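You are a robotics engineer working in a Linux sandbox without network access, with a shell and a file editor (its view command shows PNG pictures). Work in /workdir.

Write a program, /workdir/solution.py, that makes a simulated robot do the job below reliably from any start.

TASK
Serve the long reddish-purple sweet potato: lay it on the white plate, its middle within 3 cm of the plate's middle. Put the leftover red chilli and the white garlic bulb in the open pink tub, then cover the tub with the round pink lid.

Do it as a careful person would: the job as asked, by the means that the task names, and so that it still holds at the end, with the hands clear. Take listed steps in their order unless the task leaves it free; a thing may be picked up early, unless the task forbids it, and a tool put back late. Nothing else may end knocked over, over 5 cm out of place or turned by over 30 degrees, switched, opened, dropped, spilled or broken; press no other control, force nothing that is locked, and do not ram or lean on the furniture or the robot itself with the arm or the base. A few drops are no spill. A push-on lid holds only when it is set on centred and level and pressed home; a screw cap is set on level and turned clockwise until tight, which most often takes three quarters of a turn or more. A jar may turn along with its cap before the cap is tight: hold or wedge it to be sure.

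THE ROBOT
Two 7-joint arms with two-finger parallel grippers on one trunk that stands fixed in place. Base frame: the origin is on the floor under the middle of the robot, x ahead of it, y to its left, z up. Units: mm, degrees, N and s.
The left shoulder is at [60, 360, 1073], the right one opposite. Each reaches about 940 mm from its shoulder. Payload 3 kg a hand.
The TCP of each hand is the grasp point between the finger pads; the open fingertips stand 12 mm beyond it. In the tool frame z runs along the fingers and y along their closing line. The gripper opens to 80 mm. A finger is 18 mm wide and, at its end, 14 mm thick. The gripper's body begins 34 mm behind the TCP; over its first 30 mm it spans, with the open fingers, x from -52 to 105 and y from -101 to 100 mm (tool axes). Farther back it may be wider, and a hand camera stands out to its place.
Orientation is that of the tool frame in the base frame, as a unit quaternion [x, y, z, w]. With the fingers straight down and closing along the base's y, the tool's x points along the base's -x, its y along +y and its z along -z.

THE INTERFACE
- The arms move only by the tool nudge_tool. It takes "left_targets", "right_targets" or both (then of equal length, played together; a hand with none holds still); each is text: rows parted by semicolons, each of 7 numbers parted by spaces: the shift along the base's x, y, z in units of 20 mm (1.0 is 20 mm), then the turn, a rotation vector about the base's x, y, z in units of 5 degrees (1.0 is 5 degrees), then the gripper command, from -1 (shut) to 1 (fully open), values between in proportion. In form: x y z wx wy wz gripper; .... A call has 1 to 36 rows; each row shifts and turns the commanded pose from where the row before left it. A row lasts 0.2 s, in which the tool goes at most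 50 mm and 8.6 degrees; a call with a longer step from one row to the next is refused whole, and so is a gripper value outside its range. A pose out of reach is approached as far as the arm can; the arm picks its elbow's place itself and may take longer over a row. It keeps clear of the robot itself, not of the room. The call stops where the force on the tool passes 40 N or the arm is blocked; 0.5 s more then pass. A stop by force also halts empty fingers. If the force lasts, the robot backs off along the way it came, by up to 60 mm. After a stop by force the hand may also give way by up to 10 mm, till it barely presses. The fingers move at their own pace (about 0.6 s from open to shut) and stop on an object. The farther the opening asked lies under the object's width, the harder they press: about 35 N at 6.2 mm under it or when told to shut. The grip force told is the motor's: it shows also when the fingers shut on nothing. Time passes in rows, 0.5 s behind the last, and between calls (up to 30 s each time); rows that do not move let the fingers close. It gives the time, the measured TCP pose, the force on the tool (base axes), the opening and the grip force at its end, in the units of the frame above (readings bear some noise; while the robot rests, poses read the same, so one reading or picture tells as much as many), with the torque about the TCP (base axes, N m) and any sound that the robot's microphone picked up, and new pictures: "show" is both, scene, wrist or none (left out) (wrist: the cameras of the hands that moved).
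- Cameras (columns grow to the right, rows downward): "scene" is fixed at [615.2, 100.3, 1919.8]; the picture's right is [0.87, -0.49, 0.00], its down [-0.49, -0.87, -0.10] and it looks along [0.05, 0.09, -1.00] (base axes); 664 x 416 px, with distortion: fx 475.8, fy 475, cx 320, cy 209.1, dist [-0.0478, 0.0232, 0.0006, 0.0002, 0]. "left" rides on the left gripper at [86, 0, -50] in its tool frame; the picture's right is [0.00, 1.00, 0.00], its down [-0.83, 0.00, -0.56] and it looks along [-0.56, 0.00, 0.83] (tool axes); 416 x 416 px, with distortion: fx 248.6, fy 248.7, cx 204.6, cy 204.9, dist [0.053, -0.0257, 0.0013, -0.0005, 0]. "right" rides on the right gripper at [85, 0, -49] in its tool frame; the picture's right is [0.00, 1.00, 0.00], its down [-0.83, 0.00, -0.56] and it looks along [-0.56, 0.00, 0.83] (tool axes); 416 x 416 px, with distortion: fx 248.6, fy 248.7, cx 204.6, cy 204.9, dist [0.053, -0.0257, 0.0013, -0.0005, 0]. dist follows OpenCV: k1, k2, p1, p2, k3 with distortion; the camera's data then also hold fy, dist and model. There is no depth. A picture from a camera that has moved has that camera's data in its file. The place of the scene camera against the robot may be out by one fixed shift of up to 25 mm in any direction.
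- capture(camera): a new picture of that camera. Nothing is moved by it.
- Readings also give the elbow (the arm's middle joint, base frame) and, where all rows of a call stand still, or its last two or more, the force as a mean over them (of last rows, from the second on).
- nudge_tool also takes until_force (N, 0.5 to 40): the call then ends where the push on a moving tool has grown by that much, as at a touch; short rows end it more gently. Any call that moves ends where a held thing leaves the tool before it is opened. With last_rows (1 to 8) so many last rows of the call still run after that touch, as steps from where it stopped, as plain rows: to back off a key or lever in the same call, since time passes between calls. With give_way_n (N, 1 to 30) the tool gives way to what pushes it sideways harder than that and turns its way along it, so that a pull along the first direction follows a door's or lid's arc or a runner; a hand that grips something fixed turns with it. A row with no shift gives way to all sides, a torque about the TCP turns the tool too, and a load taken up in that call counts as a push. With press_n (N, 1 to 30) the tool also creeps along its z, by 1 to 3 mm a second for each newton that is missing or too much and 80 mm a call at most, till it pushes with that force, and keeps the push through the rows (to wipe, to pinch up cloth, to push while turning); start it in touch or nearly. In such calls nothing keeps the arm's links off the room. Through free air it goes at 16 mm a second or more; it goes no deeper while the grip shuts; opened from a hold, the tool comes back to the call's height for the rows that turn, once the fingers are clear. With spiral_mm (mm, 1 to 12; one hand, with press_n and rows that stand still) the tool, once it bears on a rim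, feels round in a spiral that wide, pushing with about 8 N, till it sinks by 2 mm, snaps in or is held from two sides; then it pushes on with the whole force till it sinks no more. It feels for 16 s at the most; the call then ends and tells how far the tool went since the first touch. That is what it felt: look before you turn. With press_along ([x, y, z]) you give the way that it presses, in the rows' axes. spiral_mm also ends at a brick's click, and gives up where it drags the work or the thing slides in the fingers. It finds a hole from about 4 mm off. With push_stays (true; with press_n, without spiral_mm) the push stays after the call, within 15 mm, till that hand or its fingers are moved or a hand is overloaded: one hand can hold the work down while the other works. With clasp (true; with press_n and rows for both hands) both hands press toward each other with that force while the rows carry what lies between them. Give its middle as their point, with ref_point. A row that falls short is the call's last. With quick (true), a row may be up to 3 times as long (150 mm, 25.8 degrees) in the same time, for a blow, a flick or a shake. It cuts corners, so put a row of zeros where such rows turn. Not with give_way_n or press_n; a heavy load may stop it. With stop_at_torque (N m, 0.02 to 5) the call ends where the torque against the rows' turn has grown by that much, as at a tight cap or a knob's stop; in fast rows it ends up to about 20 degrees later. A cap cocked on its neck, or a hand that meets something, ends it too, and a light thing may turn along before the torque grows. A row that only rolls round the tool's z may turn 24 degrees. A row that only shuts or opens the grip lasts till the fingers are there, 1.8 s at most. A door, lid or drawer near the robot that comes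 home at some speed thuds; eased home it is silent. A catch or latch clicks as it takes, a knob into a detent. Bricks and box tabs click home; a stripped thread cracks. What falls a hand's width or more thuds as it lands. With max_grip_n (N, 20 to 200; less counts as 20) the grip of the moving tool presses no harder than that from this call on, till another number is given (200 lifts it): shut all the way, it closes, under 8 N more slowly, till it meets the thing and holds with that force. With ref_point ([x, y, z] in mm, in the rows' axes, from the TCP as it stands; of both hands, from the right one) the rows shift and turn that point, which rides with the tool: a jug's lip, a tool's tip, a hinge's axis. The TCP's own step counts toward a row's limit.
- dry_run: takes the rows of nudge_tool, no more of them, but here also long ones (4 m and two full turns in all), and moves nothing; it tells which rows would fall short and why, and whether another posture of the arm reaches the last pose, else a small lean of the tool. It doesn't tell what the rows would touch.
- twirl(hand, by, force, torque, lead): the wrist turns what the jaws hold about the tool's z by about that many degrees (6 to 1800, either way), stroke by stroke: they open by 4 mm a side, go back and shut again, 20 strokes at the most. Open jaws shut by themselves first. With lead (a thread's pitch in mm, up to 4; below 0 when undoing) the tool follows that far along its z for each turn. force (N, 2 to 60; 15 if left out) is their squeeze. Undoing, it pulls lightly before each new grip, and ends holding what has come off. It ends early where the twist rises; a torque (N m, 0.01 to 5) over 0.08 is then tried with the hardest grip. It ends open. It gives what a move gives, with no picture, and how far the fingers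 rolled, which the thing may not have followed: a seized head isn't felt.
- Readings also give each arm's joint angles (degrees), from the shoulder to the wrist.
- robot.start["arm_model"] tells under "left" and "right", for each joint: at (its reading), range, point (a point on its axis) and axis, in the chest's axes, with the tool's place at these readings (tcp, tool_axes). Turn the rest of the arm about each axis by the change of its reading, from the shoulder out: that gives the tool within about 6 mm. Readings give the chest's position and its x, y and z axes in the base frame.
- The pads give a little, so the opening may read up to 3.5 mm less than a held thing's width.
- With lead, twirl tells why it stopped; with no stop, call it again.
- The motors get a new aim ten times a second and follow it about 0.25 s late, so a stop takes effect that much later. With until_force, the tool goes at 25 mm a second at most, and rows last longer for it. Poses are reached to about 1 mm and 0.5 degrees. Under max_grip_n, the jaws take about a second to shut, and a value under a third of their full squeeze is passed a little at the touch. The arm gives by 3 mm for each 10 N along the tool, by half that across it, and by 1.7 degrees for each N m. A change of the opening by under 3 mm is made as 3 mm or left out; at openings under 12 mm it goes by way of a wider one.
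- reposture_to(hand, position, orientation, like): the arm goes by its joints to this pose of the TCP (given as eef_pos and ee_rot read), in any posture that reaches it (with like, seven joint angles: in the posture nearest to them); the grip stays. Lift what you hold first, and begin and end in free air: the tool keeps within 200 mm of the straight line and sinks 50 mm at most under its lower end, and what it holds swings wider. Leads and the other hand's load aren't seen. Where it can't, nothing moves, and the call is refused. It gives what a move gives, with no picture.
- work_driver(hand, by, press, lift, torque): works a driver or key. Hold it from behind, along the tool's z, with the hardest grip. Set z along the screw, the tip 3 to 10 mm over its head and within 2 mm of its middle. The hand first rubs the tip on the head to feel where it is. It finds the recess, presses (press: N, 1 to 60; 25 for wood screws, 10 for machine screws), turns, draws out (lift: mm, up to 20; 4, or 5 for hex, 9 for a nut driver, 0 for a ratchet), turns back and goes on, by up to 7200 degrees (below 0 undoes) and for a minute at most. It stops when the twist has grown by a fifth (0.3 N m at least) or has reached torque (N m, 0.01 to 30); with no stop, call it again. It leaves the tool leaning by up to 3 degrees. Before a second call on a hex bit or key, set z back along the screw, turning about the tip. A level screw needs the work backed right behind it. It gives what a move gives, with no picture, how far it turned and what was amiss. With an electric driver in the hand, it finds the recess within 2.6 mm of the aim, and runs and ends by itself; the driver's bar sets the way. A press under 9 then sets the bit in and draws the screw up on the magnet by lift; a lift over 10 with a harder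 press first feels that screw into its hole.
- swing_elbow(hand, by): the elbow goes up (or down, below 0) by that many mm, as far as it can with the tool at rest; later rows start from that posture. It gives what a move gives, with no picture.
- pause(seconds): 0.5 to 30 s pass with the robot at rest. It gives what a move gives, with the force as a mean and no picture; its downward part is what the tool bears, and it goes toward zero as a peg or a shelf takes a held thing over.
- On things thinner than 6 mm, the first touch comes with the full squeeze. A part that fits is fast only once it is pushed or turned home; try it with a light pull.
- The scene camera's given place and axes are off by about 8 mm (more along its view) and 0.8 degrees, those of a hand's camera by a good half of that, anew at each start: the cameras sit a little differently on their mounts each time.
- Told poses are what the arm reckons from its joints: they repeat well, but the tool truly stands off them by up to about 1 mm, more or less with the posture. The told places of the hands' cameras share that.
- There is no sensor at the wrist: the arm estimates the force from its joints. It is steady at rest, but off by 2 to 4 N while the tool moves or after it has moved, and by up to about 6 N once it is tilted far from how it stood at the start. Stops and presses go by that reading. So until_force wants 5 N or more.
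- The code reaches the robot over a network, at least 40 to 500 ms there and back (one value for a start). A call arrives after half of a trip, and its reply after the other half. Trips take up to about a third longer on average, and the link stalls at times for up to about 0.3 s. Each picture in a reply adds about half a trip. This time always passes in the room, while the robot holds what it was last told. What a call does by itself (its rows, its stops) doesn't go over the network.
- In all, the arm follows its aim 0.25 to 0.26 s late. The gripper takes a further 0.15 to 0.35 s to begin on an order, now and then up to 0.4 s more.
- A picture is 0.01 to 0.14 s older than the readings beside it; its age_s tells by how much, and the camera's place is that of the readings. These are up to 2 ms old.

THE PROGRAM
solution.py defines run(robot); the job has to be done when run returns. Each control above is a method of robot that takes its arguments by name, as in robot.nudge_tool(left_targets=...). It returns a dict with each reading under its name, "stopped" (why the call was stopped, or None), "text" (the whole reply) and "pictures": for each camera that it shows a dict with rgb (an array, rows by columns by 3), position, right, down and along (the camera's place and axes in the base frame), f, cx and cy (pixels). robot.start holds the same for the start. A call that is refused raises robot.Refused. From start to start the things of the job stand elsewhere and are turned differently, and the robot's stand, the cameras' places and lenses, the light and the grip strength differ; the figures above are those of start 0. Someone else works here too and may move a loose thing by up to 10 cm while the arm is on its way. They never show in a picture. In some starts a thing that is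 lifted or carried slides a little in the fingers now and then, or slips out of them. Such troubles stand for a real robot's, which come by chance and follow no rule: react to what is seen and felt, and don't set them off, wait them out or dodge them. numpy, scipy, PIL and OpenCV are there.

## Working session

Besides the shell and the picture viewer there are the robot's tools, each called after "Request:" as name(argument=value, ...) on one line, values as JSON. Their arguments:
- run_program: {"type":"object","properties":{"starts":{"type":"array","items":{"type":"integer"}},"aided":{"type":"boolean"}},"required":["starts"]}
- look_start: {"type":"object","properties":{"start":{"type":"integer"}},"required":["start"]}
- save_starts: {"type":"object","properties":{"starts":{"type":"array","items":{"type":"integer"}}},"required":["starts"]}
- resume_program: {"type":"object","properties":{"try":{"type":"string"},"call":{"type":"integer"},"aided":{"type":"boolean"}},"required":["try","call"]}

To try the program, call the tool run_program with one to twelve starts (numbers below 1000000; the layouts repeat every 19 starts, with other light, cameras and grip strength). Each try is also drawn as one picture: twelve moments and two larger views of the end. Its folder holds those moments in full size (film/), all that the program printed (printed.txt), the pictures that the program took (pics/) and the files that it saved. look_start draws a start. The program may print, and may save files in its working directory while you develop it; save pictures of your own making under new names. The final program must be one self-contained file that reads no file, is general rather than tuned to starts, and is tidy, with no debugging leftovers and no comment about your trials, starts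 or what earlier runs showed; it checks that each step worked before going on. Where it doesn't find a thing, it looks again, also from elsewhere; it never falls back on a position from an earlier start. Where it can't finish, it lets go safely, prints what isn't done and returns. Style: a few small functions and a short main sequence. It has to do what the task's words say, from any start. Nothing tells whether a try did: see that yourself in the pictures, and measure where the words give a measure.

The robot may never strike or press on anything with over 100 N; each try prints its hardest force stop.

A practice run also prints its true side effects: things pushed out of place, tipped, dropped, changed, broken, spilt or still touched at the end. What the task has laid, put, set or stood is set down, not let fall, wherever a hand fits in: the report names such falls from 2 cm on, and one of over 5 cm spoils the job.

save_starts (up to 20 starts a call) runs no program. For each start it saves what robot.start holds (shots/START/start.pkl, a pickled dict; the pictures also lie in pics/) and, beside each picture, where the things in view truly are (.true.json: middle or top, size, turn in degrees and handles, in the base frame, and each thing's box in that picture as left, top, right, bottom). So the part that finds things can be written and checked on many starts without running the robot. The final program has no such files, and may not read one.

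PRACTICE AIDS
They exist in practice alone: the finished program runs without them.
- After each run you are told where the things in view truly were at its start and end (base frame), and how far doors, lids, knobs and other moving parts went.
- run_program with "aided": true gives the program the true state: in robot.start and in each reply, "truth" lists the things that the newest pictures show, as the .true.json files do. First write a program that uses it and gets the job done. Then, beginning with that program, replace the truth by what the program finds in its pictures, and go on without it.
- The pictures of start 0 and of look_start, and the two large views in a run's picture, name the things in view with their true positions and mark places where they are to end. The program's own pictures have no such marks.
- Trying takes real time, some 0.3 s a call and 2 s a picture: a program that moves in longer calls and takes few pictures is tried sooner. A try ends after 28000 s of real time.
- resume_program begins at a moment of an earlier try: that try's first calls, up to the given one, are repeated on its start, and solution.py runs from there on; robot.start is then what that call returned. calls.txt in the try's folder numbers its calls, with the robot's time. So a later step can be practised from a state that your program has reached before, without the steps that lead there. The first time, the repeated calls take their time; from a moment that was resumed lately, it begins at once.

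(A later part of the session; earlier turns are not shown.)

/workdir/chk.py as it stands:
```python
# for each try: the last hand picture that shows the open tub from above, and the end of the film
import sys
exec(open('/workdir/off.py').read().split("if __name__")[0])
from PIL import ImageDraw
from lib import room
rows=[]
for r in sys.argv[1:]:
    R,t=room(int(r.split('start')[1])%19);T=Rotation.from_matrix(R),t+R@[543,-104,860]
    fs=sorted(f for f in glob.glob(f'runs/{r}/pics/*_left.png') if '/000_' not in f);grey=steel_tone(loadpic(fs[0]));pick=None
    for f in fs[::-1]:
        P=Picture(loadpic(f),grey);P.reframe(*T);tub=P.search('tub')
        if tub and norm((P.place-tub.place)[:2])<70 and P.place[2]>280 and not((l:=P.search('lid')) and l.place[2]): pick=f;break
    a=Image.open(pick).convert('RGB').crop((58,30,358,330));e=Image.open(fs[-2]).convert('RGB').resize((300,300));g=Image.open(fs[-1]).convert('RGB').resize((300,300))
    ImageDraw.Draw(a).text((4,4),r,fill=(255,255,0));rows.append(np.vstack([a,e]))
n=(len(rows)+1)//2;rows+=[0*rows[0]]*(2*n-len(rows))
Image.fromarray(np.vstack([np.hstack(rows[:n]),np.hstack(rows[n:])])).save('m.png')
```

View /workdir/m.png

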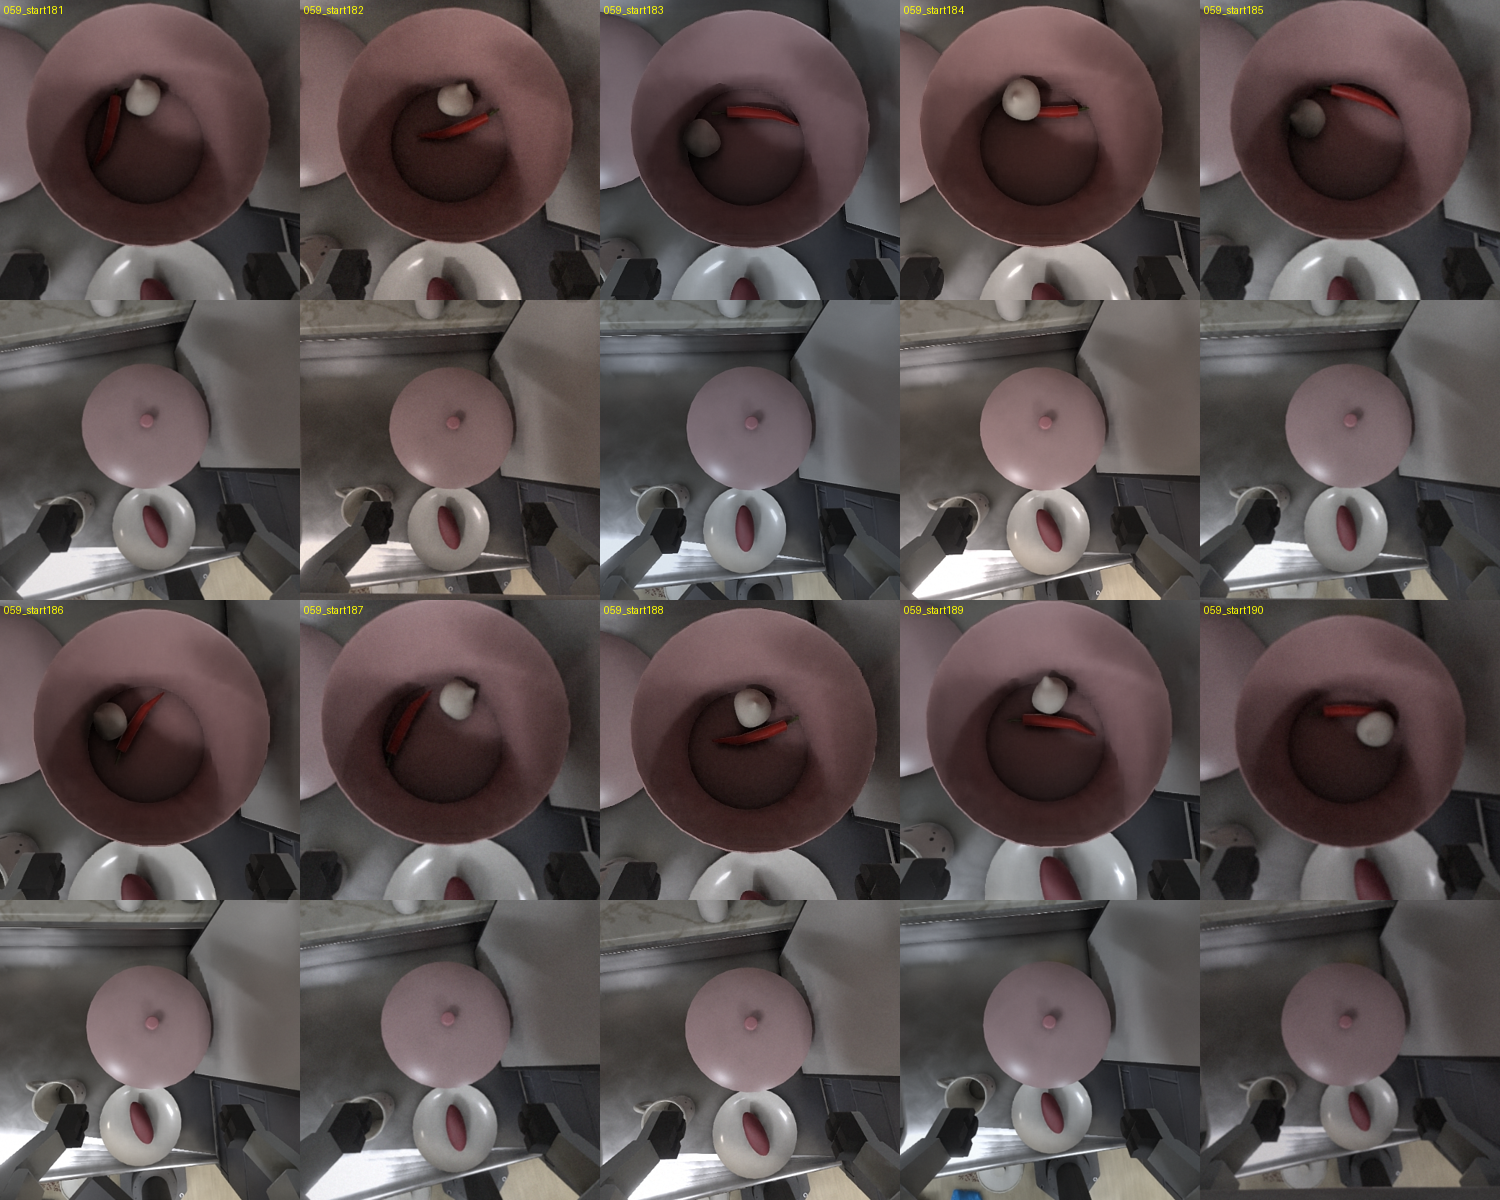

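```bash
cd /workdir && cp solution.py final_v060.py; rm -rf src_v060; cp -r src src_v060; awk 'length>108' solution.py | wc -l; grep -n -i "DBG\|debug\|start [0-9]\|trial\|earlier run" solution.py; grep -n "print(" solution.py
```

```text
0
706:        print("The right hand touched something; it stays where it is.")
1037:                print(f"Trying again: {trouble}.")
1055:        print(f"Stopped because {trouble}. Not done: {', '.join(undone) or 'the last look'}.")
```

Request:
run_program(starts=[191,192,193,194,195,196,197,198,199,209])

```text
start 191: the program ran to its end; ended at 413 s after 160 calls; force stops 0; side effects: chilli was let fall 3 cm into its place; garlic was let fall 3 cm into its place; picture: runs/060_start191/film.png
truly, at the start (base frame, mm): sweet potato middle [636.0, 387.0, 880.0], turned 1.0 degrees; plate middle [660.0, 80.0, 871.0], turned -90.0 degrees; chilli middle [589.0, 257.0, 867.0], turned 63.0 degrees; washing tub middle [880.0, 55.0, 923.0], turned -90.0 degrees; garlic middle [783.0, 396.0, 882.0], turned -133.0 degrees; tub lid middle [960.0, 265.0, 882.0], turned -90.0 degrees
truly, at the end (base frame, mm): sweet potato middle [661.0, 80.0, 884.0], turned 18.0 degrees; plate middle [660.0, 80.0, 871.0], turned -90.0 degrees; washing tub middle [865.0, 74.0, 923.0], turned -90.0 degrees; tub lid middle [869.0, 80.0, 1008.0], turned -92.0 degrees; mug middle [750.0, 263.0, 910.0], turned 60.0 degrees; chopping board middle [925.0, -91.0, 1090.0], turned -180.0 degrees; sieve middle [926.0, 375.0, 1182.0], turned -90.0 degrees
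truly, parts that move: right sink door turns from 0 (shut) to 95 (open) degrees: 0 at the start, 0 to 0 on the way, 0 at the end; corner cupboard door turns from 0 (shut) to 95 (open) degrees: 0 at the start, 0 to 0 on the way, 0 at the end

start 192: the program ran to its end; ended at 333 s after 142 calls; force stops 0; side effects: chilli was let fall 3 cm into its place; picture: runs/060_start192/film.png
truly, at the start (base frame, mm): sweet potato middle [685.0, 401.0, 880.0], turned 1.0 degrees; plate middle [660.0, 80.0, 871.0], turned -90.0 degrees; chilli middle [593.0, 244.0, 867.0], turned 5.0 degrees; washing tub middle [880.0, 55.0, 923.0], turned -90.0 degrees; garlic middle [825.0, 403.0, 882.0], turned 1.0 degrees; tub lid middle [960.0, 265.0, 882.0], turned -90.0 degrees
truly, at the end (base frame, mm): sweet potato middle [660.0, 81.0, 884.0], turned 17.0 degrees; plate middle [660.0, 80.0, 871.0], turned -90.0 degrees; washing tub middle [854.0, 71.0, 923.0], turned -92.0 degrees; tub lid middle [854.0, 70.0, 1008.0], turned -96.0 degrees; mug middle [750.0, 263.0, 910.0], turned 60.0 degrees; chopping board middle [925.0, -91.0, 1090.0], turned 180.0 degrees; sieve middle [927.0, 375.0, 1182.0], turned -90.0 degrees
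truly, parts that move: right sink door turns from 0 (shut) to 95 (open) degrees: 0 at the start, 0 to 0 on the way, 0 at the end; corner cupboard door turns from 0 (shut) to 95 (open) degrees: 0 at the start, 0 to 0 on the way, 0 at the end

start 193: the program ran to its end; ended at 349 s after 142 calls; force stops 0; side effects: chilli was let fall 4 cm into its place; picture: runs/060_start193/film.png
truly, at the start (base frame, mm): sweet potato middle [642.0, 400.0, 880.0], turned 1.0 degrees; plate middle [639.0, 69.0, 871.0], turned 96.0 degrees; chilli middle [610.0, 280.0, 867.0], turned 104.0 degrees; washing tub middle [880.0, 55.0, 923.0], turned -90.0 degrees; garlic middle [825.0, 403.0, 882.0], turned 1.0 degrees; tub lid middle [960.0, 265.0, 882.0], turned -90.0 degrees
truly, at the end (base frame, mm): sweet potato middle [639.0, 69.0, 884.0], turned 1.0 degrees; plate middle [639.0, 69.0, 871.0], turned 96.0 degrees; washing tub middle [857.0, 73.0, 923.0], turned -93.0 degrees; tub lid middle [859.0, 81.0, 1008.0], turned -93.0 degrees; mug middle [750.0, 263.0, 910.0], turned 60.0 degrees; chopping board middle [925.0, -91.0, 1090.0], turned 180.0 degrees
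truly, parts that move: right sink door turns from 0 (shut) to 95 (open) degrees: 0 at the start, 0 to 0 on the way, 0 at the end; corner cupboard door turns from 0 (shut) to 95 (open) degrees: 0 at the start, 0 to 0 on the way, 0 at the end

start 194: the program ran to its end; ended at 305 s after 131 calls; force stops 0; side effects: chilli was let fall 2 cm into its place; picture: runs/060_start194/film.png
truly, at the start (base frame, mm): sweet potato middle [585.0, 373.0, 880.0], turned 1.0 degrees; plate middle [560.0, 80.0, 871.0], turned -90.0 degrees; chilli middle [502.0, 287.0, 867.0], turned -90.0 degrees; washing tub middle [780.0, 55.0, 923.0], turned -90.0 degrees; garlic middle [725.0, 403.0, 882.0], turned 1.0 degrees; tub lid middle [860.0, 265.0, 882.0], turned -90.0 degrees; chopping board middle [825.0, -91.0, 1090.0], turned 180.0 degrees; sieve middle [827.0, 375.0, 1182.0], turned -90.0 degrees; mug middle [650.0, 263.0, 910.0], turned 60.0 degrees
truly, at the end (base frame, mm): sweet potato middle [560.0, 79.0, 884.0], turned 8.0 degrees; plate middle [560.0, 80.0, 871.0], turned -90.0 degrees; washing tub middle [783.0, 57.0, 923.0], turned -91.0 degrees; tub lid middle [783.0, 54.0, 1008.0], turned -114.0 degrees; mug middle [650.0, 263.0, 910.0], turned 60.0 degrees; fridge freezer door middle [508.0, -568.0, 1265.0], turned to 0.0 degrees (shut 0.0, open 112.0); chopping board middle [825.0, -91.0, 1090.0], turned 180.0 degrees; sieve middle [827.0, 375.0, 1182.0], turned -90.0 degrees
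truly, parts that move: corner cupboard door turns from 0 (shut) to 95 (open) degrees: 0 at the start, 0 to 0 on the way, 0 at the end; fridge freezer door turns from 0 (shut) to 112 (open) degrees: 0 at the start, 0 to 0 on the way, 0 at the end

start 195: the program ran to its end; ended at 311 s after 137 calls; force stops 0; side effects: garlic was let fall 3 cm into its place; picture: runs/060_start195/film.png
truly, at the start (base frame, mm): sweet potato middle [617.0, 402.0, 880.0], turned 1.0 degrees; plate middle [610.0, 80.0, 871.0], turned -90.0 degrees; chilli middle [573.0, 319.0, 867.0], turned -44.0 degrees; washing tub middle [830.0, 55.0, 923.0], turned -90.0 degrees; garlic middle [775.0, 403.0, 882.0], turned 1.0 degrees; tub lid middle [910.0, 265.0, 882.0], turned -90.0 degrees
truly, at the end (base frame, mm): sweet potato middle [610.0, 82.0, 884.0], turned 17.0 degrees; plate middle [610.0, 80.0, 871.0], turned -90.0 degrees; washing tub middle [834.0, 58.0, 923.0], turned -92.0 degrees; tub lid middle [832.0, 59.0, 1008.0], turned -127.0 degrees; mug middle [700.0, 263.0, 910.0], turned 60.0 degrees; chopping board middle [875.0, -91.0, 1090.0], turned 180.0 degrees; fridge freezer door middle [558.0, -568.0, 1265.0], turned to 0.0 degrees (shut 0.0, open 112.0); sieve middle [877.0, 375.0, 1182.0], turned -90.0 degrees
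truly, parts that move: right sink door turns from 0 (shut) to 95 (open) degrees: 0 at the start, 0 to 0 on the way, 0 at the end; corner cupboard door turns from 0 (shut) to 95 (open) degrees: 0 at the start, 0 to 0 on the way, 0 at the end; fridge freezer door turns from 0 (shut) to 112 (open) degrees: 0 at the start, 0 to 0 on the way, 0 at the end

start 196: the program ran to its end; ended at 299 s after 140 calls; force stops 0; side effects: chilli was let fall 2 cm into its place; picture: runs/060_start196/film.png
truly, at the start (base frame, mm): sweet potato middle [552.0, 497.0, 880.0], turned 1.0 degrees; plate middle [560.0, 180.0, 871.0], turned -90.0 degrees; chilli middle [482.0, 438.0, 867.0], turned -177.0 degrees; washing tub middle [780.0, 155.0, 923.0], turned -90.0 degrees; garlic middle [693.0, 477.0, 882.0], turned -177.0 degrees; tub lid middle [860.0, 365.0, 882.0], turned -90.0 degrees
truly, at the end (base frame, mm): sweet potato middle [561.0, 182.0, 884.0], turned 15.0 degrees; plate middle [560.0, 180.0, 871.0], turned -90.0 degrees; washing tub middle [788.0, 160.0, 923.0], turned -94.0 degrees; tub lid middle [783.0, 164.0, 1008.0], turned -114.0 degrees; mug middle [650.0, 363.0, 910.0], turned 60.0 degrees; fridge freezer door middle [508.0, -468.0, 1265.0], turned to 0.0 degrees (shut 0.0, open 112.0); chopping board middle [825.0, 9.0, 1090.0], turned 180.0 degrees; sieve middle [826.0, 475.0, 1182.0], turned -90.0 degrees
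truly, parts that move: fridge freezer door turns from 0 (shut) to 112 (open) degrees: 0 at the start, 0 to 0 on the way, 0 at the end; right sink door turns from 0 (shut) to 95 (open) degrees: 0 at the start, 0 to 0 on the way, 0 at the end; corner cupboard door turns from 0 (shut) to 95 (open) degrees: 0 at the start, 0 to 0 on the way, 0 at the end

start 197: the program ran to its end; ended at 364 s after 150 calls; force stops 0; side effects: none; picture: runs/060_start197/film.png
truly, at the start (base frame, mm): sweet potato middle [704.0, 385.0, 880.0], turned 1.0 degrees; plate middle [660.0, 80.0, 871.0], turned -90.0 degrees; chilli middle [621.0, 251.0, 867.0], turned -99.0 degrees; washing tub middle [880.0, 55.0, 923.0], turned -90.0 degrees; garlic middle [825.0, 403.0, 882.0], turned 1.0 degrees; tub lid middle [960.0, 265.0, 882.0], turned -90.0 degrees
truly, at the end (base frame, mm): sweet potato middle [659.0, 79.0, 884.0], turned 9.0 degrees; plate middle [660.0, 80.0, 871.0], turned -90.0 degrees; washing tub middle [857.0, 70.0, 923.0], turned -91.0 degrees; tub lid middle [858.0, 69.0, 1008.0], turned -92.0 degrees; mug middle [750.0, 263.0, 910.0], turned 60.0 degrees; chopping board middle [925.0, -91.0, 1090.0], turned 180.0 degrees; sieve middle [927.0, 375.0, 1182.0], turned -90.0 degrees
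truly, parts that move: right sink door turns from 0 (shut) to 95 (open) degrees: 0 at the start, 0 to 0 on the way, 0 at the end; corner cupboard door turns from 0 (shut) to 95 (open) degrees: 0 at the start, 0 to 0 on the way, 0 at the end

start 198: the program ran to its end; ended at 297 s after 129 calls; force stops 0; side effects: chilli was let fall 2 cm into its place; garlic was let fall 3 cm into its place; picture: runs/060_start198/film.png
truly, at the start (base frame, mm): sweet potato middle [178.0, 743.0, 880.0], turned 46.0 degrees; plate middle [375.0, 488.0, 871.0], turned -45.0 degrees; chilli middle [190.0, 626.0, 867.0], turned -27.0 degrees; washing tub middle [548.0, 626.0, 923.0], turned -45.0 degrees; garlic middle [263.0, 833.0, 882.0], turned 46.0 degrees; tub lid middle [456.0, 831.0, 882.0], turned -45.0 degrees; sieve middle [355.0, 885.0, 1182.0], turned -45.0 degrees; fridge freezer door middle [796.0, -7.0, 1265.0], turned to 0.0 degrees (shut 0.0, open 112.0); paper cup stack middle [260.0, 1076.0, 1318.0], turned -92.0 degrees; mug middle [309.0, 681.0, 910.0], turned 105.0 degrees
truly, at the end (base frame, mm): sweet potato middle [378.0, 489.0, 884.0], turned 3.0 degrees; plate middle [375.0, 488.0, 871.0], turned -45.0 degrees; washing tub middle [548.0, 632.0, 923.0], turned -45.0 degrees; tub lid middle [547.0, 631.0, 1008.0], turned -69.0 degrees; mug middle [309.0, 681.0, 910.0], turned 105.0 degrees; chopping board middle [683.0, 554.0, 1090.0], turned -135.0 degrees; sieve middle [355.0, 885.0, 1182.0], turned -45.0 degrees
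truly, parts that move: fridge freezer door turns from 0 (shut) to 112 (open) degrees: 0 at the start, 0 to 0 on the way, 0 at the end; right sink door turns from 0 (shut) to 95 (open) degrees: 0 at the start, 0 to 0 on the way, 0 at the end; corner cupboard door turns from 0 (shut) to 95 (open) degrees: 0 at the start, 0 to 0 on the way, 0 at the end

start 199: the program ran to its end; ended at 330 s after 141 calls; force stops 0; side effects: chilli was let fall 3 cm into its place; picture: runs/060_start199/film.png
truly, at the start (base frame, mm): sweet potato middle [667.0, 403.0, 880.0], turned 1.0 degrees; plate middle [660.0, 80.0, 871.0], turned -90.0 degrees; chilli middle [583.0, 314.0, 867.0], turned 127.0 degrees; washing tub middle [880.0, 55.0, 923.0], turned -90.0 degrees; garlic middle [780.0, 384.0, 882.0], turned -163.0 degrees; tub lid middle [960.0, 265.0, 882.0], turned -90.0 degrees; mug middle [750.0, 263.0, 910.0], turned 60.0 degrees; sieve middle [926.0, 375.0, 1182.0], turned -90.0 degrees
truly, at the end (base frame, mm): sweet potato middle [660.0, 80.0, 884.0], turned 20.0 degrees; plate middle [660.0, 80.0, 871.0], turned -90.0 degrees; washing tub middle [855.0, 73.0, 923.0], turned -89.0 degrees; tub lid middle [854.0, 73.0, 1008.0], turned -95.0 degrees; mug middle [750.0, 263.0, 910.0], turned 60.0 degrees; chopping board middle [925.0, -91.0, 1090.0], turned -180.0 degrees; sieve middle [926.0, 375.0, 1182.0], turned -90.0 degrees
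truly, parts that move: right sink door turns from 0 (shut) to 95 (open) degrees: 0 at the start, 0 to 0 on the way, 0 at the end; corner cupboard door turns from 0 (shut) to 95 (open) degrees: 0 at the start, 0 to 0 on the way, 0 at the end

start 209: the program ran to its end; ended at 330 s after 131 calls; force stops 0; side effects: chilli was let fall 4 cm into its place; picture: runs/060_start209/film.png
truly, at the start (base frame, mm): sweet potato middle [593.0, 379.0, 880.0], turned 1.0 degrees; plate middle [651.0, 63.0, 871.0], turned -97.0 degrees; chilli middle [579.0, 252.0, 867.0], turned 104.0 degrees; washing tub middle [880.0, 55.0, 923.0], turned -90.0 degrees; garlic middle [780.0, 385.0, 882.0], turned 17.0 degrees; tub lid middle [960.0, 265.0, 882.0], turned -90.0 degrees; mug middle [750.0, 263.0, 910.0], turned 60.0 degrees; sieve middle [927.0, 375.0, 1182.0], turned -90.0 degrees
truly, at the end (base frame, mm): sweet potato middle [650.0, 63.0, 884.0], turned 13.0 degrees; plate middle [651.0, 63.0, 871.0], turned -97.0 degrees; washing tub middle [856.0, 65.0, 923.0], turned -91.0 degrees; tub lid middle [857.0, 65.0, 1008.0], turned -102.0 degrees; mug middle [750.0, 263.0, 910.0], turned 60.0 degrees; chopping board middle [925.0, -91.0, 1090.0], turned 180.0 degrees
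truly, parts that move: right sink door turns from 0 (shut) to 95 (open) degrees: 0 at the start, 0 to 0 on the way, 0 at the end; corner cupboard door turns from 0 (shut) to 95 (open) degrees: 0 at the start, 0 to 0 on the way, 0 at the end
```

```bash
cd /workdir && cmp solution.py final_v060.py && cmp solution.py runs/060_start209/solution.py && echo same; wc -c runs/060_*/printed.txt | tail -11; python3 chk.py $(ls runs | grep ^060_)
```

```text
same
0 runs/060_start191/printed.txt
0 runs/060_start192/printed.txt
0 runs/060_start193/printed.txt
0 runs/060_start194/printed.txt
0 runs/060_start195/printed.txt
0 runs/060_start196/printed.txt
0 runs/060_start197/printed.txt
0 runs/060_start198/printed.txt
0 runs/060_start199/printed.txt
0 runs/060_start209/printed.txt
0 total
```

View /workdir/m.png

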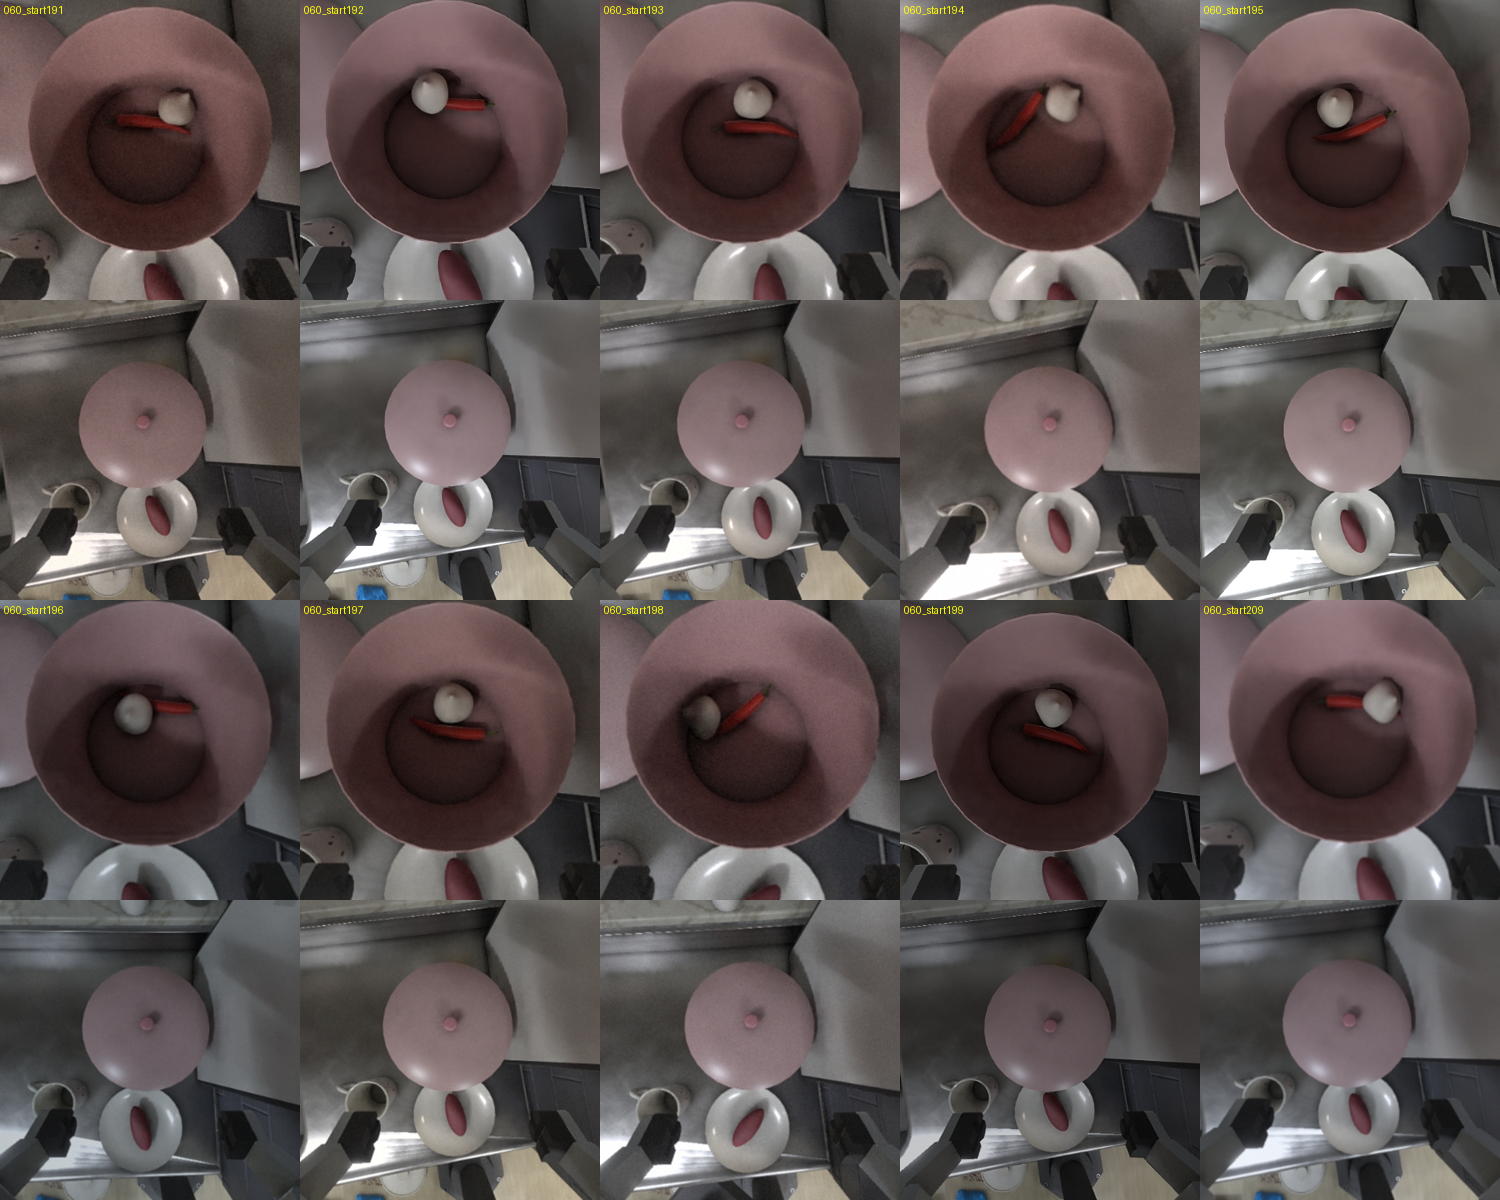

